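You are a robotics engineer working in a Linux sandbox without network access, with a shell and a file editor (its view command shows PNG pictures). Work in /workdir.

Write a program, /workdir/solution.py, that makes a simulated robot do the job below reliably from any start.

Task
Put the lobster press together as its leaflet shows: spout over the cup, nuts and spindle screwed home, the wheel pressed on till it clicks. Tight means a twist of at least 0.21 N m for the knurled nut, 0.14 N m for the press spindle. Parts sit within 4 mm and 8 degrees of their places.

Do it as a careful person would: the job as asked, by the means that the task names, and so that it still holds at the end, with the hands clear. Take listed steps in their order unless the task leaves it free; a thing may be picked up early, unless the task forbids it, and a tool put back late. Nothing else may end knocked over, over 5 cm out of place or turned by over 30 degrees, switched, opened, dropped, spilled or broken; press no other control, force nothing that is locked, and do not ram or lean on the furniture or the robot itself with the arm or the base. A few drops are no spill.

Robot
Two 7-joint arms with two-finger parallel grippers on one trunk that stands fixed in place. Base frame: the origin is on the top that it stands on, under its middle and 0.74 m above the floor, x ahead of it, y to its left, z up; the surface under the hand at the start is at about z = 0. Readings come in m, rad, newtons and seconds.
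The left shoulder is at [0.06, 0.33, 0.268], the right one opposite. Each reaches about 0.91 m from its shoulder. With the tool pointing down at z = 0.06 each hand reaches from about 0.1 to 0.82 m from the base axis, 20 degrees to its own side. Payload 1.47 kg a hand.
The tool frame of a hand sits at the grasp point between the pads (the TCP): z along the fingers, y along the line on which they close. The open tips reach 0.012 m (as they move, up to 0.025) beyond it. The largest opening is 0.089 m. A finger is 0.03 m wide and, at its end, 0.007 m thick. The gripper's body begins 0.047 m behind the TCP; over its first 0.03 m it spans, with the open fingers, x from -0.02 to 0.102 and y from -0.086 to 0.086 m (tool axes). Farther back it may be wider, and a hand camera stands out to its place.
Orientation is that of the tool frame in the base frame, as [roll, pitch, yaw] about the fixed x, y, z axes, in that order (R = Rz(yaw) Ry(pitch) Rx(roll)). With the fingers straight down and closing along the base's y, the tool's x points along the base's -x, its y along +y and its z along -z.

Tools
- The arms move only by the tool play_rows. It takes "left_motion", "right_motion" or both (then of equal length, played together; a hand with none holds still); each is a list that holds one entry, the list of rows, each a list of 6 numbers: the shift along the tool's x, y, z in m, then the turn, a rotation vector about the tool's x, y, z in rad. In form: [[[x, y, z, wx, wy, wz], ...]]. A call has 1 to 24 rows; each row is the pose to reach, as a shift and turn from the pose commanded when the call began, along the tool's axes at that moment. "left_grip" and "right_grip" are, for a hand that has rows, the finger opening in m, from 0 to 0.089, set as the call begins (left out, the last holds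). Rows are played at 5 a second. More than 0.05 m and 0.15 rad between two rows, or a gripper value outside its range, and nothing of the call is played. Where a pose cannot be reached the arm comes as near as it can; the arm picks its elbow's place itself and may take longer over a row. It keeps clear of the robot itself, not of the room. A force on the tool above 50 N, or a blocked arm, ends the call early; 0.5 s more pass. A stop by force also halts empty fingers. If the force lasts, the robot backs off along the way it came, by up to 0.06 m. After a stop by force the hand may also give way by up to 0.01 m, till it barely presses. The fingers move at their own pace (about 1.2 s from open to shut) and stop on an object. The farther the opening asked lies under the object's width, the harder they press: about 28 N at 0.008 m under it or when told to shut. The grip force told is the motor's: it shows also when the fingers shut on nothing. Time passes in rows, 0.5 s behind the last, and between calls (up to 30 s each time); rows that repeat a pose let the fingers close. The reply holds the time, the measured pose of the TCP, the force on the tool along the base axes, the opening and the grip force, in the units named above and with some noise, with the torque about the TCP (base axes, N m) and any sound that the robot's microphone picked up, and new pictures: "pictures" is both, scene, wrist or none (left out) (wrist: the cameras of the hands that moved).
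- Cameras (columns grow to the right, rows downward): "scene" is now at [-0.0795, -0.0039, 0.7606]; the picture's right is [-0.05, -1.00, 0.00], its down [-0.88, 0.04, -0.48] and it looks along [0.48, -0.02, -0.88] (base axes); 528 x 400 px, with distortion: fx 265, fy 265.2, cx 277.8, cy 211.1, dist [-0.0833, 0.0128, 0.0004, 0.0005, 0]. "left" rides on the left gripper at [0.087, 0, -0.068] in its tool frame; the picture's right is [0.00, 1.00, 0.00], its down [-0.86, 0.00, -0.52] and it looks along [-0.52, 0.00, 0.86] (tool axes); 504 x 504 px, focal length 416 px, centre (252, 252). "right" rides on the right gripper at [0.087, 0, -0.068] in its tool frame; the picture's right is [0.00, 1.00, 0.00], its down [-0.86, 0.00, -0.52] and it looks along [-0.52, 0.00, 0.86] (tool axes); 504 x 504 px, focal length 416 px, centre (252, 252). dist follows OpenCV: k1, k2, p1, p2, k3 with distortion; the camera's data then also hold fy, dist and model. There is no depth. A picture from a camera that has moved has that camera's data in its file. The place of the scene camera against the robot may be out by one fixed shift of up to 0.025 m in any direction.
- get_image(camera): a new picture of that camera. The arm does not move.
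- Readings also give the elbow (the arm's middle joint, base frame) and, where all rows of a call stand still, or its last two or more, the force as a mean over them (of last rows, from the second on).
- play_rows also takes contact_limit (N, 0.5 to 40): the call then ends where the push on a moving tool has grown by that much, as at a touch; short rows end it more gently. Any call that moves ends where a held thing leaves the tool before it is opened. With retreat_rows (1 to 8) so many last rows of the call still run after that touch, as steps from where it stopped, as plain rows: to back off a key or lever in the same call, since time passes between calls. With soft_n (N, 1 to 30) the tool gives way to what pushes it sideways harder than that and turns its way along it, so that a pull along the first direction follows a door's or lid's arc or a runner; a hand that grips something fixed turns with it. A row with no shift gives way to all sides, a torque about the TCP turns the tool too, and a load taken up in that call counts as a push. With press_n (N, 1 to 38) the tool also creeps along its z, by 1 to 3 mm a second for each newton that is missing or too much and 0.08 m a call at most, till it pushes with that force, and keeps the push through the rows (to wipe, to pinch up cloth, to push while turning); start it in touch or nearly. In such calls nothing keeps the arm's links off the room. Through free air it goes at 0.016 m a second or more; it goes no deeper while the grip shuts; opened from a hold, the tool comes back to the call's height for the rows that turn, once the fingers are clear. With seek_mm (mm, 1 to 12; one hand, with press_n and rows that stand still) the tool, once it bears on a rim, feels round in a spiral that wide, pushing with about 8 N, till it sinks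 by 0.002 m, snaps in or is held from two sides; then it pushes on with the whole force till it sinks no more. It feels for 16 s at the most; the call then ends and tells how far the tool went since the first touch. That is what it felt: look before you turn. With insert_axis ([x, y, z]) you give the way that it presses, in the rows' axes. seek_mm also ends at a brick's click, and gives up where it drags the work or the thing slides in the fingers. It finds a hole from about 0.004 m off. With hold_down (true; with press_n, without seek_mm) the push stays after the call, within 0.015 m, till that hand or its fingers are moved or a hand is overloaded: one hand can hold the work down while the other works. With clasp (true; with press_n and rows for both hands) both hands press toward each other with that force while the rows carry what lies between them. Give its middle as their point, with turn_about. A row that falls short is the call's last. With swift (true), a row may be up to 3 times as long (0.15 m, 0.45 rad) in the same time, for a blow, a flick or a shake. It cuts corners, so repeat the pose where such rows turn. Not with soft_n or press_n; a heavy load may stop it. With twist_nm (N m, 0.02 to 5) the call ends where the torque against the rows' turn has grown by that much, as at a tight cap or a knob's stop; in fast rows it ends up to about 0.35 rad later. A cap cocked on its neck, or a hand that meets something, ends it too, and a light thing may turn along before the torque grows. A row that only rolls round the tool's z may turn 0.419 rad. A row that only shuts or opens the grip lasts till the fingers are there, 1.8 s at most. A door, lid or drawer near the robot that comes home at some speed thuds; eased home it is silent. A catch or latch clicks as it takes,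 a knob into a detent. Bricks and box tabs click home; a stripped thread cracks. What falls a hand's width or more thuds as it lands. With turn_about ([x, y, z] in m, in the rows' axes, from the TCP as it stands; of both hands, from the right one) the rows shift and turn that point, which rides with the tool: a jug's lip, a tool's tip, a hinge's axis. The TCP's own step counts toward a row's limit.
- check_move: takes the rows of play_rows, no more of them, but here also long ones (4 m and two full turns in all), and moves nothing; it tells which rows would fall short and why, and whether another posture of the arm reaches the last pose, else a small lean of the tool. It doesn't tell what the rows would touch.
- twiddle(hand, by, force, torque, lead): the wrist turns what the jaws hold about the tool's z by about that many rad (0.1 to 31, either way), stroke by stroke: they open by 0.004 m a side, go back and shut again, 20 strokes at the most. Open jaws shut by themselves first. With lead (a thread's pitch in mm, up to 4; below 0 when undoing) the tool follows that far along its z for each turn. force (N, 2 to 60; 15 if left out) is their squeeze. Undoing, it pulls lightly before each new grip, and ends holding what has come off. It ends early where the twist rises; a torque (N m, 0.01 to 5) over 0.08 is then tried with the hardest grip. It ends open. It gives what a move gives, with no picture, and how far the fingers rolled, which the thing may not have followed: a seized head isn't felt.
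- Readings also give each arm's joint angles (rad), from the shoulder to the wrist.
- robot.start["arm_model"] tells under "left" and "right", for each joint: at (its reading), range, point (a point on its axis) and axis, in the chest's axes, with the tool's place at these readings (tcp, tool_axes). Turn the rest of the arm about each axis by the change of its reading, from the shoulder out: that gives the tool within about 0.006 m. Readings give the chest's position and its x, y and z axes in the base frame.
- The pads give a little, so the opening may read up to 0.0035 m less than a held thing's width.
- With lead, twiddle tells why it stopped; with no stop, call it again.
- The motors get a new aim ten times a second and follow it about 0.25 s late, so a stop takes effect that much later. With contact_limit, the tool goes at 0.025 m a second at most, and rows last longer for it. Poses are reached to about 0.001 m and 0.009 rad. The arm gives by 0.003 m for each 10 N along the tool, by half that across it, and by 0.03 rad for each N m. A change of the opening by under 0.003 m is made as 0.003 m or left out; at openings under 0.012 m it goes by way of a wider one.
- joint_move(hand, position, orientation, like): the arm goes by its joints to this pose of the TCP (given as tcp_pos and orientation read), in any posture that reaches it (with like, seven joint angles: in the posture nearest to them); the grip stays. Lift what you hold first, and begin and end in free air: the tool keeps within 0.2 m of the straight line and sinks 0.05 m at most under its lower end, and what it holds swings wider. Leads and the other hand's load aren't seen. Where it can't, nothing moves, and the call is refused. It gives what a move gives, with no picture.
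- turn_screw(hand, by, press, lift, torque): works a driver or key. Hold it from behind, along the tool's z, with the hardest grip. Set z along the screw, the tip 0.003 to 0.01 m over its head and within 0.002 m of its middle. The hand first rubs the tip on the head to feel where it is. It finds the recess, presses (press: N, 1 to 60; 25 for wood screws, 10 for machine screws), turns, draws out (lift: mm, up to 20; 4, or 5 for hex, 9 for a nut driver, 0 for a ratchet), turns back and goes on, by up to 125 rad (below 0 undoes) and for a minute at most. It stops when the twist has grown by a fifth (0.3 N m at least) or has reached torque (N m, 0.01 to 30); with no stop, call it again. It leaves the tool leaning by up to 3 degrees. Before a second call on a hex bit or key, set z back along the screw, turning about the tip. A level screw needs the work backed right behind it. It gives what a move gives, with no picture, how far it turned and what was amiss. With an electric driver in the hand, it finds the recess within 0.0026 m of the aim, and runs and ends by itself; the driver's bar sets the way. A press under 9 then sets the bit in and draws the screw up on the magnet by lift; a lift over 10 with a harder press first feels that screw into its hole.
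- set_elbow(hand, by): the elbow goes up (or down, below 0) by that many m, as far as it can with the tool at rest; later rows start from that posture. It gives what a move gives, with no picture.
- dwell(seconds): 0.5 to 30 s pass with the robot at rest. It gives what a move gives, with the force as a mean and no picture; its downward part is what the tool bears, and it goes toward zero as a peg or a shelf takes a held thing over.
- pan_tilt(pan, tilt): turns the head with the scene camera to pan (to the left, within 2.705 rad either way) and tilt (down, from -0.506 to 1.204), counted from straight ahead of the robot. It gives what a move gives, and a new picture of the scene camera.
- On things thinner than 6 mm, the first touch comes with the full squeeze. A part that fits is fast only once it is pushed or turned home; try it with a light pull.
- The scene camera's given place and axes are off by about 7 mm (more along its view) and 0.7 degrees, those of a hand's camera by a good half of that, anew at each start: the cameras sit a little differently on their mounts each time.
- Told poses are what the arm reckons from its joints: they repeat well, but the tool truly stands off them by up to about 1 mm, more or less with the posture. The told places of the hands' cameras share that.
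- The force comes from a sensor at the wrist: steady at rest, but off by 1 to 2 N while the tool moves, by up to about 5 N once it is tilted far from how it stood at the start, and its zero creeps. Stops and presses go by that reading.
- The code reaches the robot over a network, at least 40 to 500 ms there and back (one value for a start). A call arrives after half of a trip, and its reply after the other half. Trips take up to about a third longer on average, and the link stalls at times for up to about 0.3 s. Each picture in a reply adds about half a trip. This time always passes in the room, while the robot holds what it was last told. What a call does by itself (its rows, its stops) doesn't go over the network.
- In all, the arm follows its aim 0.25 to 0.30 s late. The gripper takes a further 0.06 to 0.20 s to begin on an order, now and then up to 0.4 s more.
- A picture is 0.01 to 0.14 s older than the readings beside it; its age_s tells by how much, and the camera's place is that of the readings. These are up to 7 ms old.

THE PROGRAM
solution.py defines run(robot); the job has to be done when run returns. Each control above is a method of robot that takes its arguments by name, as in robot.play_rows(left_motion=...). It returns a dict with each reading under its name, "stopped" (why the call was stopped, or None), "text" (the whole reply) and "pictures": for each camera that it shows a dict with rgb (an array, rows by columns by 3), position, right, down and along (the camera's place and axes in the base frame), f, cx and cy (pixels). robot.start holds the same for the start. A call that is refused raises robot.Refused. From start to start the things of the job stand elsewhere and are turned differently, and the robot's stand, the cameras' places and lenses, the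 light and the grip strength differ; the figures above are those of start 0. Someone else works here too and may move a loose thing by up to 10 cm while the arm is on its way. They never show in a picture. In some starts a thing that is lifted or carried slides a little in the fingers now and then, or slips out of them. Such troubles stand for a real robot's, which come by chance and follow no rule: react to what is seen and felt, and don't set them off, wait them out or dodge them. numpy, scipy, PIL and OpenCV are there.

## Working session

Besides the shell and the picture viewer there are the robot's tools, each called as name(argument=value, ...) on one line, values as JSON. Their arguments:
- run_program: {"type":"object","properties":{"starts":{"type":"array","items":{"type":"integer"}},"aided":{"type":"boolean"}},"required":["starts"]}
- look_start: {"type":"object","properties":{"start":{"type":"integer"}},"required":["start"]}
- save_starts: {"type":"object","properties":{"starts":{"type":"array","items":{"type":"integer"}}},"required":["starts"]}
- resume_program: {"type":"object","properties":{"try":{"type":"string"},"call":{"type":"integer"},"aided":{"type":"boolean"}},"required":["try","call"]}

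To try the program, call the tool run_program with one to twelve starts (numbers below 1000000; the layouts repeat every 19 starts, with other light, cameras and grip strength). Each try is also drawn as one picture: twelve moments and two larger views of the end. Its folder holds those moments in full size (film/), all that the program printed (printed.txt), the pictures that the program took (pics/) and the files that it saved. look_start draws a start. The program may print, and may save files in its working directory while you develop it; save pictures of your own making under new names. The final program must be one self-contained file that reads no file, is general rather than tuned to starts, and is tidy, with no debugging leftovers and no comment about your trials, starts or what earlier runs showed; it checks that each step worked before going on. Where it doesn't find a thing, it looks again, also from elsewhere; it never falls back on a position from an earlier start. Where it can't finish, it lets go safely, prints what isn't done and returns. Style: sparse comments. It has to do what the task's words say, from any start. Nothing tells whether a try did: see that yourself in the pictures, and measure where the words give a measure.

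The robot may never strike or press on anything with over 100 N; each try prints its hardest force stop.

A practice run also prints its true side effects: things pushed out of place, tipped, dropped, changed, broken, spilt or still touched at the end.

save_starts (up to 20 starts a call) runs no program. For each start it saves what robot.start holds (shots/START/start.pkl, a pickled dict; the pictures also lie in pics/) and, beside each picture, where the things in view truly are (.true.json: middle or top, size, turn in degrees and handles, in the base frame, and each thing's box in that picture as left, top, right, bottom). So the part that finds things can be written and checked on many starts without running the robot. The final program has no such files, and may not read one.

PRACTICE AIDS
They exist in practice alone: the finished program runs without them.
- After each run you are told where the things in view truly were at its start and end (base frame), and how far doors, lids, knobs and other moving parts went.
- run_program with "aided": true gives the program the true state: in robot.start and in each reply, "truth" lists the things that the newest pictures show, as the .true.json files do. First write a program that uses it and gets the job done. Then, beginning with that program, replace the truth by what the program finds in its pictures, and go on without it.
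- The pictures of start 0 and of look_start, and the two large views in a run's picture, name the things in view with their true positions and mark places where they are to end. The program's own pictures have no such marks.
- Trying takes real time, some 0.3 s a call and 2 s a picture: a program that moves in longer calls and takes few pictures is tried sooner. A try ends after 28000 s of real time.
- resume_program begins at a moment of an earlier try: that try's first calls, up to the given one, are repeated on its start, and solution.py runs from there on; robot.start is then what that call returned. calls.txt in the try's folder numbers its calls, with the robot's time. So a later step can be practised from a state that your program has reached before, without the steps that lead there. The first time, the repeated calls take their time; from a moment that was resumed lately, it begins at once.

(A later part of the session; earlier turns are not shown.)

run_program(starts=[1,2,5,8,11,12,16,18], aided=true)

```text
start 1: the program ran to its end; ended at 1603 s after 591 calls; force stops 0; side effects: none; picture: runs/041_start1/film.png
truly, at the start (base frame, m): juice pot middle [0.37, 0.354, 0.033], turned 92.0 degrees; strainer basket middle [0.345, 0.499, 0.041], turned 14.0 degrees; press ram middle [0.221, 0.169, 0.049], turned -122.0 degrees; sauce cup middle [0.144, 0.012, 0.016], turned 171.0 degrees; column foot middle [0.225, 0.074, 0.009], turned -71.0 degrees; fluted column middle [0.446, -0.078, 0.058], turned -90.0 degrees; column foot middle [0.212, -0.089, 0.009], turned 171.0 degrees; fluted column middle [0.446, -0.138, 0.058], turned -90.0 degrees; press bridge middle [0.19, -0.243, 0.009], turned -93.0 degrees; knurled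 nut middle [0.357, -0.193, 0.021], turned -101.0 degrees; knurled nut middle [0.328, -0.036, 0.018], turned 100.0 degrees; press spindle middle [0.529, -0.265, 0.013], turned -147.0 degrees; hand wheel middle [0.367, -0.348, 0.014], turned -155.0 degrees; lobster press leaflet middle [0.62, 0.104, 0.133], turned -90.0 degrees; parts board middle [0.366, -0.158, 0.019], turned -90.0 degrees
truly, at the end (base frame, m): juice pot middle [0.371, 0.103, 0.053], turned -91.0 degrees; strainer basket middle [0.386, 0.104, 0.065], turned 22.0 degrees; press ram middle [0.386, 0.105, 0.077], turned -118.0 degrees; sauce cup middle [0.305, 0.104, 0.036], turned 177.0 degrees; column foot middle [0.386, 0.023, 0.029], turned 116.0 degrees; fluted column middle [0.386, 0.024, 0.088], turned -90.0 degrees; column foot middle [0.386, 0.183, 0.029], turned 175.0 degrees; fluted column middle [0.386, 0.184, 0.088], turned -90.0 degrees; press bridge middle [0.386, 0.104, 0.147], turned -90.0 degrees; knurled nut middle [0.386, 0.184, 0.168], turned -124.0 degrees; knurled nut middle [0.386, 0.024, 0.168], turned 114.0 degrees; press spindle middle [0.386, 0.104, 0.157], turned -97.0 degrees; hand wheel middle [0.386, 0.104, 0.185], turned -150.0 degrees; parts board middle [0.366, -0.158, 0.019], turned -90.0 degrees
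The basket: slipped out of the fingers. # 93
The foot: was dropped on purpose. # 167
The foot: is no longer where it was. # 183
The foot: had to be set down elsewhere first. # 236
The nut: was dropped on purpose. # 393
The nut: had to be set down elsewhere first. # 420
The nut: had to be set down elsewhere first. # 439
The nut: lies otherwise than it seemed. # 446
The nut: had to be set down elsewhere first. # 468
The press is put together. # 591

start 2: the program ran to its end; ended at 1712 s after 587 calls; force stops 0; side effects: none; picture: runs/041_start2/film.png
truly, at the start (base frame, m): juice pot middle [0.419, 0.02, 0.033], turned -164.0 degrees; strainer basket middle [0.285, 0.235, 0.041], turned -96.0 degrees; press ram middle [0.217, -0.044, 0.049], turned 152.0 degrees; sauce cup middle [0.099, 0.031, 0.016], turned 161.0 degrees; column foot middle [0.468, -0.321, 0.009], turned -98.0 degrees; fluted column middle [0.446, -0.378, 0.058], turned -90.0 degrees; column foot middle [0.187, -0.168, 0.009], turned 0.0 degrees; fluted column middle [0.446, -0.438, 0.058], turned -90.0 degrees; knurled nut middle [0.47, -0.263, 0.013], turned 177.0 degrees; knurled nut middle [0.313, -0.612, 0.013], turned 172.0 degrees; hand wheel middle [0.483, -0.536, 0.02], turned 165.0 degrees; lobster press leaflet middle [0.611, -0.247, 0.133], turned -90.0 degrees; parts board middle [0.366, -0.458, 0.019], turned -90.0 degrees
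truly, at the end (base frame, m): juice pot middle [0.372, -0.196, 0.053], turned -91.0 degrees; strainer basket middle [0.387, -0.197, 0.065], turned -76.0 degrees; press ram middle [0.386, -0.196, 0.077], turned 151.0 degrees; sauce cup middle [0.303, -0.196, 0.036], turned 160.0 degrees; column foot middle [0.387, -0.276, 0.029], turned -166.0 degrees; fluted column middle [0.386, -0.116, 0.088], turned -90.0 degrees; column foot middle [0.386, -0.115, 0.029], turned 0.0 degrees; fluted column middle [0.386, -0.276, 0.088], turned 5.0 degrees; press bridge middle [0.386, -0.195, 0.147], turned -90.0 degrees; knurled nut middle [0.386, -0.276, 0.168], turned 154.0 degrees; knurled nut middle [0.386, -0.116, 0.168], turned 149.0 degrees; press spindle middle [0.386, -0.195, 0.157], turned -57.0 degrees; hand wheel middle [0.386, -0.195, 0.185], turned 150.0 degrees; parts board middle [0.366, -0.458, 0.019], turned -90.0 degrees; spinach layer middle [0.314, 0.54, 0.013], turned -90.0 degrees
The foot: had to be set down elsewhere first. # 203
The column: was dropped on purpose. # 271
The spindle: was dropped on purpose. # 426
The spindle: can't be grasped as it lies. # 433
The spindle: can't be grasped as it lies. # 439
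The spindle: had to be pushed elsewhere first. # 451
The spindle: had to be set down elsewhere first. # 480
The press is put together. # 587

start 5: the program ran to its end; ended at 1625 s after 578 calls; force stops 0; side effects: none; picture: runs/041_start5/film.png
truly, at the start (base frame, m): juice pot middle [0.429, -0.01, 0.033], turned -72.0 degrees; strainer basket middle [0.348, 0.153, 0.041], turned 45.0 degrees; press ram middle [0.231, -0.111, 0.049], turned -124.0 degrees; sauce cup middle [0.175, -0.019, 0.016], turned 162.0 degrees; column foot middle [0.454, -0.343, 0.013], turned 122.0 degrees; fluted column middle [0.461, -0.393, 0.058], turned -93.0 degrees; column foot middle [0.26, -0.656, 0.009], turned -148.0 degrees; fluted column middle [0.458, -0.453, 0.058], turned -93.0 degrees; press bridge middle [0.166, -0.518, 0.009], turned -92.0 degrees; knurled nut middle [0.213, -0.322, 0.013], turned 156.0 degrees; knurled nut middle [0.299, -0.503, 0.021], turned -53.0 degrees; press spindle middle [0.224, -0.202, 0.029], turned 144.0 degrees; hand wheel middle [0.49, -0.577, 0.02], turned -115.0 degrees; lobster press leaflet middle [0.621, -0.156, 0.133], turned -90.0 degrees; parts board middle [0.377, -0.469, 0.019], turned -93.0 degrees
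truly, at the end (base frame, m): juice pot middle [0.371, -0.196, 0.053], turned -89.0 degrees; strainer basket middle [0.386, -0.197, 0.065], turned 28.0 degrees; press ram middle [0.386, -0.197, 0.077], turned -123.0 degrees; sauce cup middle [0.304, -0.197, 0.036], turned 121.0 degrees; column foot middle [0.385, -0.276, 0.029], turned 113.0 degrees; fluted column middle [0.386, -0.277, 0.088], turned 15.0 degrees; column foot middle [0.386, -0.115, 0.029], turned -88.0 degrees; fluted column middle [0.386, -0.115, 0.088], turned -101.0 degrees; press bridge middle [0.386, -0.196, 0.147], turned -90.0 degrees; knurled nut middle [0.386, -0.116, 0.168], turned 179.0 degrees; knurled nut middle [0.386, -0.276, 0.168], turned 54.0 degrees; press spindle middle [0.386, -0.196, 0.157], turned 118.0 degrees; hand wheel middle [0.386, -0.196, 0.185], turned -90.0 degrees; parts board middle [0.377, -0.469, 0.019], turned -93.0 degrees; spinach layer middle [0.314, 0.54, 0.013], turned -90.0 degrees
The basket: is no longer where it was. # 87
The foot: slipped out of the fingers. # 179
The foot: had to be set down elsewhere first. # 206
The column: was dropped on purpose. # 250
The column: can't be grasped as it lies. # 280
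The column: can't be grasped as it lies. # 287
The column: had to be pushed elsewhere first. # 299
The nut: was dropped on purpose. # 372
The nut: slipped out of the fingers. # 441
The press is put together. # 578

start 8: the program ran to its end; ended at 1644 s after 524 calls; force stops 0; side effects: none; picture: runs/041_start8/film.png
truly, at the start (base frame, m): juice pot middle [0.348, 0.274, 0.033], turned 18.0 degrees; strainer basket middle [0.352, 0.436, 0.041], turned -67.0 degrees; press ram middle [0.218, 0.399, 0.049], turned 106.0 degrees; sauce cup middle [0.126, 0.214, 0.016], turned 148.0 degrees; column foot middle [0.121, -0.095, 0.009], turned 87.0 degrees; fluted column middle [0.396, -0.078, 0.058], turned -90.0 degrees; column foot middle [0.321, -0.021, 0.009], turned -77.0 degrees; fluted column middle [0.396, -0.138, 0.058], turned -90.0 degrees; press bridge middle [0.164, -0.252, 0.009], turned -75.0 degrees; knurled nut middle [0.132, 0.049, 0.013], turned 166.0 degrees; knurled nut middle [0.278, -0.329, 0.013], turned -172.0 degrees; press spindle middle [0.188, 0.074, 0.029], turned -27.0 degrees; hand wheel middle [0.393, -0.234, 0.022], turned 112.0 degrees; lobster press leaflet middle [0.557, 0.073, 0.133], turned -89.0 degrees; parts board middle [0.316, -0.158, 0.019], turned -90.0 degrees
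truly, at the end (base frame, m): juice pot middle [0.321, 0.104, 0.053], turned -90.0 degrees; strainer basket middle [0.335, 0.103, 0.065], turned -86.0 degrees; press ram middle [0.336, 0.104, 0.077], turned 147.0 degrees; sauce cup middle [0.253, 0.104, 0.036], turned 128.0 degrees; column foot middle [0.336, 0.184, 0.029], turned 124.0 degrees; fluted column middle [0.336, 0.185, 0.088], turned -74.0 degrees; column foot middle [0.335, 0.024, 0.029], turned 138.0 degrees; fluted column middle [0.335, 0.024, 0.088], turned -48.0 degrees; press bridge middle [0.336, 0.104, 0.147], turned 90.0 degrees; knurled nut middle [0.336, 0.024, 0.168], turned -54.0 degrees; knurled nut middle [0.336, 0.184, 0.168], turned 163.0 degrees; press spindle middle [0.336, 0.104, 0.157], turned -25.0 degrees; hand wheel middle [0.336, 0.104, 0.185], turned 90.0 degrees
The column: slipped out of the fingers. # 207
The column: was dropped on purpose. # 233
The nut: was dropped on purpose. # 332
The nut: the hand met something. # 391
The nut: the fingers met something. # 400
The press is put together. # 524

start 11: the program ran to its end; ended at 1432 s after 525 calls; force stops 0; side effects: none; picture: runs/041_start11/film.png
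truly, at the start (base frame, m): juice pot middle [0.302, 0.256, 0.033], turned 84.0 degrees; strainer basket middle [0.445, 0.374, 0.041], turned 180.0 degrees; press ram middle [0.183, 0.45, 0.049], turned 61.0 degrees; sauce cup middle [0.47, 0.114, 0.016], turned -129.0 degrees; column foot middle [0.209, 0.138, 0.009], turned -166.0 degrees; fluted column middle [0.446, -0.078, 0.058], turned -90.0 degrees; column foot middle [0.389, -0.346, 0.009], turned 56.0 degrees; fluted column middle [0.446, -0.138, 0.058], turned -90.0 degrees; press bridge middle [0.146, -0.048, 0.009], turned 64.0 degrees; knurled nut middle [0.187, -0.248, 0.013], turned 124.0 degrees; knurled nut middle [0.243, -0.336, 0.013], turned -133.0 degrees; press spindle middle [0.351, -0.013, 0.029], turned 82.0 degrees; hand wheel middle [0.418, -0.213, 0.022], turned -90.0 degrees; lobster press leaflet middle [0.628, 0.132, 0.133], turned -89.0 degrees; parts board middle [0.366, -0.158, 0.019], turned -90.0 degrees
truly, at the end (base frame, m): juice pot middle [0.371, 0.104, 0.053], turned -90.0 degrees; strainer basket middle [0.386, 0.104, 0.065], turned -161.0 degrees; press ram middle [0.386, 0.104, 0.077], turned 41.0 degrees; sauce cup middle [0.304, 0.103, 0.036], turned -129.0 degrees; column foot middle [0.386, 0.024, 0.029], turned 162.0 degrees; fluted column middle [0.386, 0.023, 0.088], turned -115.0 degrees; column foot middle [0.386, 0.183, 0.029], turned 136.0 degrees; fluted column middle [0.386, 0.184, 0.088], turned -120.0 degrees; press bridge middle [0.386, 0.104, 0.147], turned 90.0 degrees; knurled nut middle [0.386, 0.024, 0.168], turned -68.0 degrees; knurled nut middle [0.386, 0.184, 0.168], turned -168.0 degrees; hand wheel middle [0.386, 0.104, 0.185],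 turned -90.0 degrees; parts board middle [0.366, -0.158, 0.019], turned -90.0 degrees
The foot: is no longer where it was. # 144
The column: was dropped on purpose. # 221
The nut: was dropped on purpose. # 367
The nut: had to be set down elsewhere first. # 398
The press is put together. # 525

start 12: the program ran to its end; ended at 1815 s after 655 calls; force stops 0; side effects: none; picture: runs/041_start12/film.png
truly, at the start (base frame, m): juice pot middle [0.281, 0.189, 0.033], turned 90.0 degrees; strainer basket middle [0.403, 0.323, 0.041], turned -60.0 degrees; press ram middle [0.201, 0.344, 0.049], turned -96.0 degrees; sauce cup middle [0.06, 0.182, 0.016], turned -81.0 degrees; column foot middle [0.269, -0.309, 0.017], turned 3.0 degrees; fluted column middle [0.335, -0.17, 0.058], turned -90.0 degrees; column foot middle [0.25, -0.45, 0.009], turned 104.0 degrees; fluted column middle [0.335, -0.23, 0.058], turned -90.0 degrees; press bridge middle [0.169, -0.25, 0.017], turned -90.0 degrees; knurled nut middle [0.226, -0.22, 0.021], turned -138.0 degrees; knurled nut middle [0.058, -0.215, 0.013], turned 136.0 degrees; press spindle middle [0.392, -0.005, 0.029], turned 153.0 degrees; hand wheel middle [0.375, -0.332, 0.02], turned 71.0 degrees; lobster press leaflet middle [0.529, -0.028, 0.133], turned -89.0 degrees; parts board middle [0.255, -0.25, 0.019], turned -90.0 degrees
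truly, at the end (base frame, m): juice pot middle [0.271, 0.005, 0.053], turned -91.0 degrees; strainer basket middle [0.286, 0.004, 0.065], turned -80.0 degrees; press ram middle [0.286, 0.004, 0.077], turned -107.0 degrees; sauce cup middle [0.204, 0.004, 0.036], turned -21.0 degrees; column foot middle [0.286, -0.076, 0.029], turned 50.0 degrees; fluted column middle [0.286, -0.076, 0.088], turned -89.0 degrees; column foot middle [0.287, 0.084, 0.029], turned 153.0 degrees; fluted column middle [0.286, 0.085, 0.088], turned -91.0 degrees; press bridge middle [0.287, 0.005, 0.147], turned -90.0 degrees; knurled nut middle [0.286, 0.084, 0.168], turned -155.0 degrees; knurled nut middle [0.286, -0.076, 0.168], turned 130.0 degrees; press spindle middle [0.287, 0.005, 0.157], turned 173.0 degrees; hand wheel middle [0.287, 0.005, 0.185], turned 90.0 degrees
The foot: was dropped on purpose. # 157
The foot: has to wait till the column is moved. # 210
The spindle: is no longer where it was. # 215
The foot: had to be set down elsewhere first. # 241
The nut: was dropped on purpose. # 400
The nut: had to be set down elsewhere first. # 427
The spindle: can't be grasped as it lies. # 468
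The spindle: can't be grasped as it lies. # 475
The spindle: had to be pushed elsewhere first. # 487
The spindle: can't be grasped as it lies. # 495
The spindle: can't be grasped as it lies. # 501
The spindle: had to be pushed elsewhere first. # 513
The spindle: doesn't go into its place. # 562
The press is put together. # 655

start 16: the program ran to its end; ended at 2341 s after 934 calls; force stops 0; side effects: none; picture: runs/041_start16/film.png
truly, at the start (base frame, m): juice pot middle [0.365, 0.155, 0.033], turned -70.0 degrees; strainer basket middle [0.292, 0.348, 0.041], turned -56.0 degrees; press ram middle [0.226, 0.108, 0.049], turned -165.0 degrees; sauce cup middle [0.076, 0.111, 0.016], turned -125.0 degrees; column foot middle [0.416, -0.032, 0.009], turned -5.0 degrees; fluted column middle [0.419, -0.278, 0.058], turned -89.0 degrees; column foot middle [0.445, -0.38, 0.017], turned -96.0 degrees; fluted column middle [0.42, -0.338, 0.058], turned -89.0 degrees; press bridge middle [0.179, -0.42, 0.014], turned 6.0 degrees; knurled nut middle [0.329, -0.181, 0.013], turned 24.0 degrees; knurled nut middle [0.267, -0.197, 0.013], turned -111.0 degrees; press spindle middle [0.497, -0.279, 0.029], turned 100.0 degrees; hand wheel middle [0.082, -0.176, 0.014], turned 83.0 degrees; parts board middle [0.34, -0.359, 0.019], turned -89.0 degrees; lobster press leaflet middle [0.573, -0.031, 0.133], turned -90.0 degrees
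truly, at the end (base frame, m): juice pot middle [0.321, -0.046, 0.053], turned -95.0 degrees; strainer basket middle [0.337, -0.048, 0.065], turned -81.0 degrees; press ram middle [0.338, -0.049, 0.077], turned -163.0 degrees; sauce cup middle [0.254, -0.047, 0.036], turned -138.0 degrees; column foot middle [0.337, 0.034, 0.029], turned -134.0 degrees; fluted column middle [0.336, 0.034, 0.088], turned -90.0 degrees; column foot middle [0.336, -0.125, 0.029], turned 146.0 degrees; fluted column middle [0.336, -0.126, 0.088], turned -90.0 degrees; press bridge middle [0.335, -0.046, 0.147], turned 90.0 degrees; knurled nut middle [0.336, -0.126, 0.168], turned -27.0 degrees; knurled nut middle [0.336, 0.034, 0.168], turned -66.0 degrees; press spindle middle [0.335, -0.046, 0.157], turned 115.0 degrees; hand wheel middle [0.335, -0.046, 0.185], turned 90.0 degrees; parts board middle [0.34, -0.359, 0.019], turned -89.0 degrees
The foot: was dropped on purpose. # 159
The foot: had to be set down elsewhere first. # 187
The foot: had to be set down elsewhere first. # 235
The nut: was dropped on purpose. # 351
The nut: slipped out of the fingers. # 369
The nut: lies otherwise than it seemed. # 380
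The nut: doesn't go into its place. # 419
The nut: lies otherwise than it seemed. # 436
The nut: doesn't go into its place. # 474
The nut: lies otherwise than it seemed. # 488
The nut: is no longer where it was. # 495
The nut: lies otherwise than it seemed. # 507
The nut: had to be pushed elsewhere first. # 514
The nut: lies otherwise than it seemed. # 527
The nut: is no longer where it was. # 537
The nut: lies otherwise than it seemed. # 549
The nut: doesn't go into its place. # 587
The nut: lies otherwise than it seemed. # 601
The nut: doesn't go into its place. # 639
The nut: lies otherwise than it seemed. # 653
The nut: doesn't show in its place. # 675
The nut: lies otherwise than it seemed. # 685
The nut: is no longer where it was. # 690
The nut: had to be set down elsewhere first. # 718
The nut: lies otherwise than it seemed. # 765
The nut: had to be set down elsewhere first. # 787
The nut: had to be set down elsewhere first. # 808
The press is put together. # 934

start 18: the program ran to its end; ended at 2176 s after 868 calls; force stops 0; side effects: none; picture: runs/041_start18/film.png
truly, at the start (base frame, m): juice pot middle [0.42, 0.052, 0.033], turned -17.0 degrees; strainer basket middle [0.282, 0.165, 0.041], turned -16.0 degrees; press ram middle [0.08, 0.111, 0.049], turned -116.0 degrees; sauce cup middle [0.266, 0.068, 0.016], turned -96.0 degrees; column foot middle [0.611, -0.369, 0.009], turned 89.0 degrees; fluted column middle [0.452, -0.304, 0.058], turned -87.0 degrees; column foot middle [0.217, -0.126, 0.009], turned -107.0 degrees; fluted column middle [0.454, -0.364, 0.058], turned -87.0 degrees; press bridge middle [0.212, -0.454, 0.014], turned 34.0 degrees; knurled nut middle [0.3, -0.23, 0.013], turned 172.0 degrees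; knurled nut middle [0.413, -0.404, 0.021], turned 72.0 degrees; press spindle middle [0.457, -0.114, 0.029], turned 172.0 degrees; hand wheel middle [0.471, -0.529, 0.015], turned 138.0 degrees; lobster press leaflet middle [0.618, -0.058, 0.133], turned -90.0 degrees; parts board middle [0.375, -0.388, 0.019], turned -87.0 degrees
truly, at the end (base frame, m): juice pot middle [0.372, -0.096, 0.053], turned -90.0 degrees; strainer basket middle [0.386, -0.095, 0.065], turned 4.0 degrees; press ram middle [0.385, -0.095, 0.077], turned -116.0 degrees; sauce cup middle [0.304, -0.096, 0.036], turned -156.0 degrees; column foot middle [0.386, -0.177, 0.029], turned -137.0 degrees; fluted column middle [0.386, -0.016, 0.088], turned -82.0 degrees; column foot middle [0.386, -0.015, 0.029], turned -107.0 degrees; fluted column middle [0.386, -0.176, 0.088], turned -87.0 degrees; press bridge middle [0.386, -0.096, 0.147], turned 90.0 degrees; knurled nut middle [0.386, -0.176, 0.168], turned -124.0 degrees; knurled nut middle [0.386, -0.016, 0.168], turned 52.0 degrees; press spindle middle [0.386, -0.096, 0.157], turned 115.0 degrees; hand wheel middle [0.386, -0.096, 0.185], turned 150.0 degrees; parts board middle [0.375, -0.388, 0.019], turned -87.0 degrees
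The foot: was dropped on purpose. # 171
The foot: can't be grasped as it lies. # 178
The foot: can't be grasped as it lies. # 184
The foot: had to be pushed elsewhere first. # 196
The foot: had to be set down elsewhere first. # 225
The nut: was dropped on purpose. # 391
The nut: can't be grasped as it lies. # 398
The nut: can't be grasped as it lies. # 404
The nut: had to be pushed elsewhere first. # 418
The nut: lies otherwise than it seemed. # 430
The nut: had to be set down elsewhere first. # 449
The nut: had to be set down elsewhere first. # 469
The nut: lies otherwise than it seemed. # 474
The spindle: lies otherwise than it seemed. # 524
The spindle: lies otherwise than it seemed. # 530
The spindle: can't be grasped as it lies. # 530
The spindle: had to be pushed elsewhere first. # 621
The spindle: can't be grasped as it lies. # 632
The spindle: can't be grasped as it lies. # 641
The spindle: had to be pushed elsewhere first. # 680
The spindle: lies otherwise than it seemed. # 692
The spindle: can't be grasped as it lies. # 692
The spindle: the fingers missed it. # 711
The spindle: had to be pushed elsewhere first. # 719
The spindle: lies otherwise than it seemed. # 737
The spindle: lies otherwise than it seemed. # 746
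The spindle: lies otherwise than it seemed. # 751
The spindle: lies otherwise than it seemed. # 756
The spindle: had to be pushed elsewhere first. # 763
The spindle: lies otherwise than it seemed. # 783
The press is put together. # 868
```

```bash
cd /workdir && awk '/FORCED DROP nut/{f=1} f' runs/041_start16/log.txt | grep -v "^  travel\|unsteady" | cut -c1-230 | head -130
```

```text
FORCED DROP nut [0.0975, 0.0369, 0.0788]
!! The nut: was dropped on purpose. # 351
  search views 60 61 cpu 2.577 t 834.2 [('nut', [455.1, 66.9, 14.3], 1.571, 0.792)] missing []
== nut left cost 2.491 lean 0.35 True # 358
   confirm [-0.2108, -0.6784, -0.0679] 0.772 [0.7719] 0.0 1.0 62
   confirm [-0.0436, -0.0078, -0.3021] 0.674 [0.7369, 0.6139] 0.0 1.0 63
    gripped # 367 t 854.0 [-0.2, 0.1, 0.5] [-1.0, -1.0, 0.0] F [0.5, -0.5, 0.5] gap 28.7 []
  call 369 play_rows t 858.2 stopped in row 6 (left hand): the held thing left the tool; the commanded pose is now the measured one thud
!! The nut: slipped out of the fingers. # 369
  search views 64 65 cpu 2.079 t 868.4 [('nut', [387.8, -195.2, 16.4], 0.316, 0.772)] missing []
== nut left cost 0.731 lean 0.0 True # 376
   confirm [-1.5, -0.6, -3.0] 0.826 [0.8261] 0.13 1.0 66
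!! The nut: lies otherwise than it seemed. # 380
== nut left cost 0.57 lean 0.0 True # 380
   confirm [-0.0, -0.2, 3.3] 0.692 [0.7775, 0.6063] 0.128 1.0 67
   confirm [0.0885, -0.0383, -0.1881] 0.655 [0.7317, 0.6295, 0.5924] 0.131 1.0 68
    gripped # 389 t 894.0 [-0.1, -0.1, -0.6] [2.0, 1.0, 4.0] F [0.0, -0.2, 0.3] gap 28.0 []
  swing 392 None [-0.0987, 0.0037, 0.0902, -0.0018, 0.0104, 0.0016, -0.0045]
  swing 393 None [-0.0742, 0.0006, 0.0654, 0.0052, 0.0073, -0.0049, -0.0095]
   inhand [1.2, -0.0, -1.9] [-0.0196, -0.6893, 0.0168] 0.514 5.806 69
   inhand [1.9, -0.0, -2.4] [0.1, -21.5, 0.1] 0.624 13.589 69
   TRUE-before [1.0, -0.1, 3.8] TRUE-est [-0.9, -0.1, 6.2] tilt true 176 est 1.2
    entered # 400 t 911.3 [-0.0, 0.8, 9.0] [-5.0, -1.0, 0.0] F [0.2, 0.0, 0.6] gap 28.0 ['stopped in row 4']
  swing 402 None [-0.0634, 0.0043, 0.0597, 0.0021, 0.0192, -0.0027, -0.0146]
   inhand [0.1525, -0.0038, -0.2043] [0.0, -0.1612, 0.0045] 0.614 12.443 70
   inhand [0.2055, -0.0014, -0.2328] [0.1, -5.1, 0.0] 0.619 12.753 70
   TRUE-before [-0.4, 0.5, 5.3] TRUE-est [-0.5, 0.5, 5.5] tilt true 175 est 0.2
    entered # 409 t 922.0 [-0.3, -0.4, 9.1] [-2.0, -6.0, 2.0] F [0.9, -0.2, 0.8] gap 28.0 ['stopped in row 3']
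  swing 411 None [-0.079, 0.0064, 0.0718, 0.0014, 0.0241, -0.001, -0.0191]
   inhand [0.293, -0.0017, -0.3176] [-0.0441, -0.3517, 0.0057] 0.582 10.185 71
   inhand [0.3481, 0.0048, -0.2971] [-0.4, -16.6, 0.0] 0.605 11.766 71
   TRUE-before [0.2, 0.3, 6.1] TRUE-est [-0.1, 0.3, 6.4] tilt true 177 est 0.5
    entered # 418 t 932.5 [0.4, -0.0, 9.4] [-2.0, -8.0, -3.0] F [0.0, -1.0, 0.9] gap 28.0 ['stopped in row 3']
!! The nut: doesn't go into its place. # 419
  search views 72 73 cpu 1.552 t 957.1 [('nut', [430.1, 259.0, 17.2], 0.311, 0.797)] missing []
== nut left cost 0.221 lean 0.0 True # 432
  swing 433 None [0.1096, 0.0042, -0.1097, -0.0045, 0.0012, 0.0064, -0.0012]
   confirm [0.2, 0.1, -4.6] 0.689 [0.6889] 0.0 1.0 74
!! The nut: lies otherwise than it seemed. # 436
== nut left cost 0.082 lean 0.0 True # 436
  swing 438 None [0.0518, 0.0029, -0.051, -0.0019, -0.014, 0.0025, 0.0112]
   confirm [-1.3, -0.7, 4.4] 0.752 [0.8267, 0.6745] 0.141 1.0 75
   confirm [-0.0083, -0.1889, 0.2808] 0.689 [0.7874, 0.6705, 0.6071] 0.148 1.0 76
    gripped # 445 t 981.7 [0.1, -0.6, 0.5] [2.0, -3.0, 3.0] F [0.1, -0.6, 0.4] gap 28.7 []
   inhand [-0.5198, 0.0377, -0.3336] [0.0716, -0.0979, -0.0107] 0.557 9.363 77
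   inhand [-1.5, 0.0, 0.8] [0.7, -39.7, -0.2] 0.626 14.181 77
   TRUE-before [0.5, -0.2, 4.3] TRUE-est [1.0, -0.2, 4.7] tilt true 171 est 0.1
    entered # 455 t 996.5 [0.5, 0.5, 8.4] [-2.0, 1.0, -8.0] F [0.1, -1.3, 1.4] gap 28.7 ['stopped in row 3']
   inhand [-0.2296, 0.0247, 0.1408] [0.0348, -0.0288, -0.0108] 0.582 11.35 78
   inhand [-0.7622, 0.0517, 0.7776] [1.9, -31.4, -0.2] 0.622 13.723 78
   TRUE-before [0.8, -0.0, 5.7] TRUE-est [1.0, -0.1, 5.5] tilt true 171 est 0.1
    entered # 464 t 1007.2 [0.4, -0.3, 8.2] [-3.0, -5.0, -0.0] F [0.1, -0.4, 1.1] gap 28.7 ['stopped in row 3']
   inhand [-0.0755, -0.0039, 0.0594] [0.0767, -0.1982, -0.0067] 0.583 11.457 79
   inhand [-0.5098, 0.0135, 0.5993] [2.0, -28.8, -0.2] 0.619 13.599 79
   TRUE-before [1.6, -0.0, 4.7] TRUE-est [1.7, 0.0, 4.7] tilt true 171 est 0.4
    entered # 473 t 1017.8 [-0.1, -0.7, 8.3] [0.0, -6.0, 3.0] F [1.0, -0.3, 1.1] gap 28.7 ['stopped in row 3']
!! The nut: doesn't go into its place. # 474
   inhand [-0.0897, -0.1231, 0.077] [-0.1587, -0.1919, 0.0082] 0.616 13.735 80
   inhand [-0.3785, -0.1405, 0.3957] [-1.2, -13.0, -0.1] 0.62 13.817 80
   TRUE-before [1.6, -0.3, 4.6] TRUE-est [1.7, -0.2, 4.5] tilt true 171 est 0.2
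== nut left cost 0.106 lean 0.0 True # 484
   confirm [-5.5, -2.4, 6.9] 0.774 [0.774] 0.303 1.0 81
!! The nut: lies otherwise than it seemed. # 488
== nut left cost 0.159 lean 0.0 True # 488
   confirm [0.5838, -0.0176, -0.5554] 0.695 [0.7238, 0.6536] 0.42 1.0 82
   confirm [0.7, 0.4, -1.7] 0.56 [0.6849, 0.584, 0.4247] 0.417 1.0 83
!! The nut: is no longer where it was. # 495
  search views 84 85 cpu 1.742 t 1066.3 [('nut', [427.5, 259.5, 17.4], 0.312, 0.782)] missing []
== nut left cost 0.14 lean 0.0 True # 503
  swing 504 None [0.09, -0.0021, -0.0875, 0.0031, 0.0008, -0.0035, -0.0012]
   confirm [0.0, 0.3, -4.8] 0.649 [0.6491] 0.0 1.0 86
!! The nut: lies otherwise than it seemed. # 507
SHOVE? nut [0.0912, 0.3056, 0.0127] [-0.0001, -0.0001, 1.0]
== shove nut left [0.4423, 0.2337, 0.0325] [0.4102, 0.2902, 0.0325] # 507
  swing 509 None [-0.0608, -0.0021, 0.061, 0.0023, 0.0124, -0.0036, -0.0123]
    shoved # 513 t 1092.4 [-0.3, -0.0, 0.4] [2.0, -1.0, 3.0] F [0.5, -0.9, 0.5] gap 0.0 []
!! The nut: had to be pushed elsewhere first. # 514
  swing 516 None [0.0921, -0.0004, -0.091, 0.0002, -0.0031, -0.0004, -0.0005]
  search views 87 88 cpu 1.732 t 1106.0 [('nut', [395.5, 313.5, 16.4], 0.3, 0.762)] missing []
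== nut right cost 0.963 lean 0.0 True # 522
  swing 525 None [0.0216, -0.0222, -0.067, 0.0274, 0.052, -0.0248, -0.012]
  swing 525 None [0.0216, -0.0222, -0.067, 0.0274, 0.052, -0.0248, -0.012]
   confirm [2.2, 0.2, -1.7] 0.885 [0.8846] 0.163 1.0 89
!! The nut: lies otherwise than it seemed. # 527
== nut left cost 0.206 lean 0.0 True # 527
  swing 530 None [0.1134, -0.0053, -0.099, 0.0047, -0.0139, -0.004, 0.0139]
  swing 530 None [0.1134, -0.0053, -0.099, 0.0047, -0.0139, -0.004, 0.0139]
   confirm [-0.3026, -0.1746, 0.0033] 0.694 [0.8592, 0.5422] 0.288 1.0 90
   confirm [0.1, 0.4, 1.5] 0.574 [0.8319, 0.4912, 0.4194] 0.327 1.0 91
!! The nut: is no longer where it was. # 537
  search views 92 93 cpu 1.543 t 1152.2 [('nut', [398.0, 313.4, 16.7], 0.312, 0.78)] missing []
== nut left cost 0.101 lean 0.0 True # 545
   confirm [-1.4, 1.2, -3.1] 0.815 [0.8154] 0.15 1.0 94
!! The nut: lies otherwise than it seemed. # 549
== nut left cost 0.265 lean 0.0 True # 549
   confirm [-0.3, 0.4, 4.2] 0.732 [0.805, 0.6566] 0.154 1.0 95
   confirm [-0.1065, -0.0943, -0.0874] 0.687 [0.7505, 0.6821, 0.6176] 0.161 1.0 96
    gripped # 558 t 1177.2 [-0.1, 0.0, 0.2] [-0.0, 3.0, 1.0] F [0.4, -0.6, 0.3] gap 28.7 []
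   inhand [-0.6418, 0.0678, 0.0633] [-0.04, 0.0659, 0.0113] 0.485 3.648 97
   inhand [-2.0, 0.1, 1.3] [-0.7, -24.9, -0.0] 0.556 8.93 97
   TRUE-before [-1.1, 0.1, 6.1] TRUE-est [0.9, 0.0, 4.7] tilt true 171 est 1.5
    entered # 568 t 1190.7 [0.1, 0.0, 7.7] [-2.0, -2.0, -5.0] F [0.0, -0.4, 0.8] gap 28.7 ['stopped in row 3']
   inhand [-0.0639, -0.0509, -0.2252] [0.1793, -0.1208, 0.0165] 0.559 9.047 98
   inhand [-0.2908, -0.0131, 0.0263] [2.0, -11.9, 0.0] 0.581 10.857 98
   TRUE-before [1.5, -0.5, 4.3] TRUE-est [1.6, -0.5, 4.6] tilt true 169 est 0.2
    entered # 577 t 1201.4 [-0.3, 0.0, 7.9] [-2.0, 3.0, 0.0] F [-0.2, -0.1, 1.5] gap 28.7 ['stopped in row 3']
   inhand [-0.0834, -0.057, 0.0744] [0.0506, -0.1454, 0.0129] 0.581 10.604 99
   inhand [-0.3357, -0.0863, 0.4039] [0.0, -20.1, 0.1] 0.601 12.312 99
   TRUE-before [0.9, -0.4, 4.1] TRUE-est [1.0, -0.3, 4.1] tilt true 169 est 0.1
    entered # 586 t 1212.1 [0.2, 0.3, 7.7] [4.0, -0.0, -0.0] F [-0.8, -0.2, 1.8] gap 28.7 ['stopped in row 4']
!! The nut: doesn't go into its place. # 587
   inhand [-0.148, -0.016, 0.1008] [-0.1203, -0.1586, 0.0005] 0.594 11.577 100
   inhand [-0.4409, -0.0123, 0.4087] [-0.6, -11.3, 0.0] 0.608 13.057 100
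   TRUE-before [1.6, -0.5, 4.5] TRUE-est [1.8, -0.5, 4.4] tilt true 169 est 0.1
== nut left cost 0.106 lean 0.0 True # 597
   confirm [-0.5, 6.7, 7.0] 0.758 [0.7584] 0.296 1.0 101
!! The nut: lies otherwise than it seemed. # 601
== nut left cost 0.127 lean 0.0 True # 601
   confirm [-0.1049, 0.0531, 0.0859] 0.716 [0.7478, 0.6723] 0.318 1.0 102
   confirm [0.0, -1.5, -1.6] 0.605 [0.6313, 0.6727, 0.5] 0.209 1.0 103
    gripped # 610 t 1253.4 [-0.1, 0.9, 0.6] [4.0, -5.0, -1.0] F [0.3, -0.2, 0.4] gap 28.7 []
   inhand [-0.327, 0.0372, -0.1509] [0.1137, -0.2774, -0.0016] 0.401 -3.006 104
   inhand [-1.9, -0.1, 0.5] [-0.8, 57.0, 0.1] 0.509 6.013 104
   TRUE-before [-0.6, -0.4, 5.4] TRUE-est [-0.2, -0.5, 5.6] tilt true 168 est 0.4
    entered # 620 t 1267.7 [-0.0, -0.5, 8.4] [-2.0, -3.0, -0.0] F [0.2, -0.4, -0.6] gap 28.7 ['stopped in row 4']
   inhand [-0.3385, -0.048, -0.5371] [-0.0859, -0.1802, 0.0058] 0.44 0.084 105
   inhand [-3.6, 0.1, 2.1] [2.1, -32.2, 0.0] 0.537 7.51 105
   TRUE-before [-0.9, -0.4, 4.8] TRUE-est [-0.6, -0.4, 5.3] tilt true 168 est 0.1
    entered # 629 t 1278.4 [-0.2, 0.0, 8.7] [-5.0, -4.0, -0.0] F [0.6, -0.9, 0.9] gap 28.7 ['stopped in row 3']
   inhand [-0.2289, -0.0159, 0.1678] [-0.081, -0.2284, -0.0007] 0.454 1.251 106
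```

```bash
cd /workdir && awk '/== nut left cost 0.127/{f=1} f' runs/041_start16/log.txt | grep -v "^  travel\|unsteady\|swing" | cut -c1-200 | sed -n '14,75p'; cat src/b_tparts.py; grep -n "def rests" -B12 -A22 src/b_shape.py
```

```text
   inhand [-0.5077, -0.0229, -0.2356] [-2.1, 67.4, 0.0] 0.525 7.417 106
   TRUE-before [-0.1, 0.2, 5.4] TRUE-est [0.2, 0.2, 5.3] tilt true 168 est 0.1
    entered # 638 t 1289.1 [-0.2, 0.1, 8.6] [-4.0, 2.0, -2.0] F [0.3, -0.3, 1.4] gap 28.7 ['stopped in row 3']
!! The nut: doesn't go into its place. # 639
   inhand [-0.6638, -0.0208, 0.5548] [-0.0544, -0.3495, -0.0038] 0.562 9.739 107
   inhand [-1.5, -0.0, 1.1] [0.2, 2.9, -0.1] 0.562 10.046 107
   TRUE-before [-0.5, -0.1, 5.3] TRUE-est [0.2, -0.1, 4.7] tilt true 169 est 0.2
== nut left cost 0.106 lean 0.0 True # 649
   confirm [2.7, 5.4, 6.6] 0.772 [0.7724] 0.299 1.0 108
!! The nut: lies otherwise than it seemed. # 653
== nut left cost 0.126 lean 0.0 True # 653
   confirm [0.1212, 0.0909, 0.2476] 0.718 [0.7618, 0.6638] 0.324 1.0 109
   confirm [-0.4, -0.7, -1.5] 0.625 [0.7288, 0.5928, 0.5432] 0.282 1.0 110
    gripped # 662 t 1330.2 [0.8, 0.3, 0.2] [5.0, -8.0, 6.0] F [0.1, -0.6, 0.4] gap 28.7 []
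  call 665 joint_move t 1336.1 stopped (left hand): the held thing left the tool; the commanded pose is now the measured one thud
   inspect [-0.1731, 0.1093, 0.0382] 0.0 0.112 1.0 111
   inspect [0.0263, -0.2234, 0.1928] 0.0 0.11 1.0 112
   inspect [-0.6178, 0.1911, -0.5073] 0.001 0.153 1.0 113
!! The nut: doesn't show in its place. # 675
  search views 114 115 cpu 3.356 t 1362.1 [('nut', [369.7, 83.8, 14.9], 0.836, 0.693)] missing []
== nut left cost 3.01 lean 0.8 True # 681
   confirm [-0.5, -2.6, -0.2] 0.535 [0.5346] 1.175 1.0 116
!! The nut: lies otherwise than it seemed. # 685
== nut left cost 4.94 lean 1.0 True # 685
   confirm [-0.1336, 0.3673, -0.0997] 0.431 [0.4732, 0.3784] 1.571 1.0 117
!! The nut: is no longer where it was. # 690
  search views 118 119 cpu 2.426 t 1400.1 [('nut', [371.9, 85.6, 13.8], 2.313, 0.819)] missing []
== nut left cost 4.387 lean 1.55 False # 698
   confirm [0.115, 0.1226, 0.4044] 0.771 [0.7878] 1.571 1.0 120
   confirm [0.2075, 0.0104, -0.4501] 0.747 [0.7098, 0.7665] 1.571 1.0 121
    gripped # 707 t 1428.5 [-0.1, 0.3, -0.9] [-1.0, -6.0, 2.0] F [0.0, -0.3, 0.3] gap 28.7 []
   inhand [0.4434, 0.0509, 0.0948] [-0.0326, 0.7995, -0.0339] 0.761 48.163 122
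   inhand [0.5064, 0.0569, 0.0979] [-0.1, 7.6, -0.6] 0.775 49.694 122
   TRUE-before [-0.7155, -0.1089, -0.596] TRUE-est [-1.2, -0.2, -0.7] tilt true 90 est 90.0
!! The nut: had to be set down elsewhere first. # 718
== nut left cost 2.915 lean 1.0 True # 718
   confirm [-0.2722, -0.9055, 0.1163] 0.835 [0.8348] 1.571 1.0 123
   confirm [0.1718, 0.0533, 0.2762] 0.811 [0.8236, 0.7839] 1.571 1.0 124
    gripped # 727 t 1463.2 [0.7, -0.9, 0.2] [0.0, 1.0, -5.0] F [-0.1, -0.2, 0.4] gap 28.0 []
   inhand [-0.1161, -0.0228, 0.1683] [-0.5897, -0.3272, 0.9231] 0.721 24.86 125
   inhand [-0.3002, -0.0878, 0.3289] [-3.8, -2.0, 5.9] 0.711 26.651 125
   TRUE-before [-1.0, -0.6, 0.8] TRUE-est [-0.9142, -0.6119, 0.6522] tilt true 0 est 0.5
    entered # 737 t 1480.0 [-0.3, 0.2, -1.1] [-2.0, -0.0, 4.0] F [-0.1, -0.8, 0.6] gap 28.0 ['stopped in row 6']
   inspect [-0.685, 0.3099, -0.9351] 0.001 0.788 1.0 126
    twiddle # 746 t 1556.3 [-0.2, -0.2, -0.3] [0.0, 0.0, 0.0] F [-0.1, -0.3, 0.0] gap 44.4 ['fingers rolled: 14.992', 'strokes: 6']
    twiddle # 750 t 1621.5 [-0.2, 0.1, -0.4] [0.0, 0.0, 0.0] F [0.1, -0.4, -0.1] gap 44.4 ['fingers rolled: 14.992', 'strokes: 6']
    twiddle # 754 t 1672.3 [-0.2, -0.5, -1.6] [0.0, 0.0, 0.0] F [-0.1, -0.1, 0.1] gap 43.7 ['fingers rolled: 7.889', 'strokes: 6', 'stopped: the twist at the wrist rose to the torque asked for']
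    twiddle # 756 t 1686.0 [-0.5, 0.0, 1.1] [0.0, 0.0, 0.0] F [-0.2, -0.4, 0.0] gap 42.7 ['fingers rolled: 0.017', 'strokes: 2', 'stopped: the twist at the wrist rose to the torque asked for']
   inspect [0.0246, -0.6717, -0.4166] 0.001 0.793 1.0 127
== nut left cost 4.981 lean 2.342 False # 758
   confirm [-0.5524, -0.5815, -0.9323] 0.645 [0.7771] 2.356 1.0 128
   confirm [-0.1137, -0.4767, -0.9684] 0.663 [0.7, 0.6122] 2.356 1.0 129
!! The nut: lies otherwise than it seemed. # 765
== nut left cost 1.25 lean 2.274 False # 765
   confirm [-0.0457, -0.1737, 0.0621] 0.7 [0.7061, 0.5687, 0.7835] 2.356 1.0 130
   confirm [-0.0882, -0.0033, -0.1155] 0.683 [0.7253, 0.5646, 0.7659, 0.6352] 2.356 1.0 131
    gripped # 775 t 1730.1 [-0.0, -0.2, 0.1] [4.0, -0.0, 3.0] F [-0.4, -0.4, 0.2] gap 30.8 []
   inhand [0.8072, 0.8891, -0.2555] [0.1, -1.5, 1.5] 0.588 23.817 132
   inhand [1.6, 1.0, -1.0] [-4.1, -11.6, 3.7] 0.568 35.953 132
   TRUE-before [0.1016, 0.7963, -0.7841] TRUE-est [-0.7057, -0.0928, -0.5286] tilt true 134 est 134.9
!! The nut: had to be set down elsewhere first. # 787
== nut left cost 2.682 lean 2.142 False # 787


# ---------------------------------------------------------------- the press (sizes in mm)

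def rings(*pairs, x=0.0, y=0.0):
    return [hoop(r, z, x, y) for r, z in pairs]


def vessel(name, foot, rim, height, stuff, step):
    inner, floor = rim - 2.45, (foot - 2.35, 3.8)
    outline = [(0, 0), (foot - 2, 0), (foot, 2), (rim, height), (inner, height), floor, (0, floor[1])]
    return Shape(name, [Lathe(outline, stuff=stuff)], rings(*outline[1 if stuff == "copper" else 2:6]), 0.0, step, (89, 180))


def make_base():
    solids, lines = [Block((-117.5, -107.5, 0), (61.5, 107.5, 19.9), "dark", rounding=3.6)], []
    for inner, outer, x in ((47.15, 51, 0), (21.4, 25.2, -82)):
        solids.append(Lathe([(inner, 20), (outer, 20), (outer, 25.35), (inner, 25.35)], (x, 0, 0), "brass"))
        lines += rings((inner, 25.35), (outer, 25.35), x=x)
    for side in (-1, 1):
        solids.append(Lathe([(0, 20), (4.75, 20), (4.75, 166.8), (3.8, 167.8), (0, 167.8)], (0, 80 * side, 0)))
        lines += rings((4, 167.8), y=80 * side) + rings((5.6, 20.3), x=-98, y=88 * side)
    return Shape("base", solids, lines, math.tau, 3)


def make_board():
    plate = Block((-109.5, -114.5, 0), (109.5, 114.5, 8), "wood")
    holder = Lathe([(6.5, 8), (12.5, 8), (12.5, 37), (6.5, 37)], (22, 80, 0), "wood")
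    pegs = [Lathe([(0, 8), (4.5, 8), (4.5, 24), (0, 24)], (80, y, 0), "wood") for y in (20, 80)]
    return Shape("board", [plate, holder, *pegs], plate.lines() + rings((6.5, 37), (12.5, 37), x=22, y=80), math.tau, 4)


def make_leaflet():
    sheet = Block((0, -210, 0), (1, 210, 297), "paper", Pose(R=rot([0, 0.468, 0])))
    flap = Block((0, -210, 0), (193, 210, 1), "paper")
    return Shape("leaflet", [sheet, flap], [sheet.lines()[i] for i in (1, 2, 6, 9)], math.tau, 8)


def make_bridge():
    bar = Block((-97.6, -14.7, 0), (97.6, 14.7, 17.7))
    holes = (-80, 5.85), (0, 6.75), (80, 5.85)
    bores = [Lathe([(0, -2), (r, -2), (r, 20), (0, 20)], (x, 0, 0), hole=True) for x, r in holes]
    lines = bar.lines() + [line for x, r in holes for line in rings((r, 17.7), (r, 0), x=x)]
    return Shape("bridge", [bar, *bores], lines, math.pi, 2.5, (90,), lambda points: np.abs(points[:, 1]) < 0.014)


def make_wheel():
    hub = Lathe([(0, 0), (11.9, 0), (11.9, 22), (6, 27), (0, 27)], stuff="brass")
    spokes = [Tube([heading(a) * r + UP * 8.8 for r in (12, 39.5)], 2.5, "brass") for a in np.radians(range(30, 360, 60))]
    rim = Torus(43.9, 8.8, 4.7, "dark")
    return Shape("wheel", [rim, hub, *spokes], rings((11.9, 22), (11.9, 0), (5.9, 0)), math.pi / 3, 2.5, (160, 180))


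BASE, BOARD, LEAFLET, BRIDGE, WHEEL = make_base(), make_board(), make_leaflet(), make_bridge(), make_wheel()
CUP = vessel("cup", 20.05, 21.3, 30.8, "steel", 2)
POT_BODY = vessel("pot", 45.85, 45.85, 65.7, "steel", 3)
SPOUT = Shape("spout", [Tube([(47, 0, 42.3), (63, 0, 47), (74.1, 0, 43)], 4.3)],
              [Pose((74.1, 0, 43), rot([0, 1.92, 0]))(hoop(4.3, 0))], math.tau)
POT = Shape("pot", POT_BODY.solids + SPOUT.solids, [line / MM for line in POT_BODY.lines + SPOUT.lines],
            math.tau, 3, POT_BODY.tips)
BASKET = vessel("basket", 41, 41, 81.8, "copper", 3)
RAM = Shape("ram", [Lathe([(0, 0), (35.3, 0), (36.3, 1), (36.3, 6), (8.9, 10), (8.9, 79), (14, 79), (14, 95.7),
                           (12.5, 97.2), (0, 97.2)])],
            rings((36.3, 0.7), (36.3, 6), (14, 79), (12.5, 97.2)), step=2.5, tips=(104, 180))
FOOT = Shape("foot", [Lathe([(6.5, 0), (15, 0), (15.8, 1), (15.8, 17), (15, 18), (6.6, 18), (5.6, 17), (5.6, 1)],
                            stuff="brass")],
             rings((15, 18), (6.6, 18), (15.8, 17), (15.8, 1), (15, 0), (6.6, 0)), step=1.5, tips=(90,))
COLUMN = Shape("column", [Lathe([(6.6, 0), (11.5, 0), (11.5, 6), (10.5, 7), (10.5, 93), (11.5, 94), (11.5, 99.8),
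                                 (6.6, 99.8), (5.5, 98.6), (5.5, 1.2)])],
               rings((11.5, 0), (11.5, 99.8), (6.6, 0), (6.6, 99.8), (5.5, 98.6), (5.5, 1.2)), tips=(90,))
NUT = Shape("nut", [Lathe([(6.1, 0), (11.8, 0), (14.55, 3.5), (14.55, 15.8), (9.5, 20), (5, 24), (0, 25), (0, 14), (5.1, 14),
                           (5.1, 1)], stuff="brass")], rings((14.55, 15.8), (11.8, 0), (5.1, 1)), step=1.5, tips=(90, 135),
            telltale=lambda points: (norm(points[:, :2]) < 0.006) & (points[:, 2] < 0.002), blunt=rings((14.55, 3.5)))
SPINDLE = Shape("spindle", [Lathe([(0, 0), (4.2, 0), (5.9, 3), (5.9, 28.2), (0, 28.2)]),
                            Lathe([(0, 28.2), (13.7, 28.2), (13.7, 42.4), (0, 42.4)], stuff="brass"),
                            Lathe([(0, 42.4), (4.85, 42.4), (4.85, 56.7), (3.7, 57.7), (0, 57.7)])],
                rings((4.2, 0), (13.7, 28.2), (13.7, 42.4), (3.7, 57.7)), step=1.5, tips=(74, 90, 122, 180))
KIT = {BASKET: 1, WHEEL: 1, POT: 1, BRIDGE: 1, RAM: 1, COLUMN: 2, SPINDLE: 1, FOOT: 2, NUT: 2, CUP: 1}
161-    def distance(self, points):
162-        d = np.min([s.distance(points) for s in self.solids if not s.hole], 0)
163-        for s in self.solids:
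164-            if s.hole:
165-                d = np.maximum(d, -s.distance(points))
166-        return d
167-
168-    def resting(self, tip, yaw):
169-        """The pose in which it lies on a level top, its middle over the origin."""
170-        R = yaw_rot(yaw) @ rot([math.radians(tip), 0, 0])
171-        return Pose(-R @ self.middle * [1, 1, 0] - UP * (self.skin @ R[2]).min(), R)
172-
173:    def rests(self, tips, fineness):
174-        """Resting poses, turned in steps that move no point by more than `fineness`."""
175-        poses = []
176-        for tip in tips:
177-            period = self.period if tip % 180 == 0 or self.period == math.pi else math.tau
178-            count = max(1, math.ceil(period * self.size / fineness))
179-            poses += [self.resting(tip, period * i / count) for i in range(count)]
180-        return poses
181-
182-    def hides(self, points, eye):
183-        """Which points this shape covers, seen from the eye (all in its own frame)."""
184-        way = unit(eye - points)
185-        near = np.einsum("ij,ij->i", self.middle - points, way)
186-        half = np.sqrt(np.maximum(self.size ** 2 - norm(self.middle - points) ** 2 + near ** 2, 0))
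187-        first, last = np.maximum(near - half, 0), np.minimum(near + half, norm(eye - points))
188-        hidden = np.zeros(len(points), bool)
189-        open_ = np.flatnonzero(last > first)
190-        t = first[open_] + 0.8 * MM
191-        for _ in range(30):
192-            if not len(open_):
193-                break
194-            d = self.distance(points[open_] + t[:, None] * way[open_])
195-            hidden[open_[d < -0.3 * MM]] = True
```

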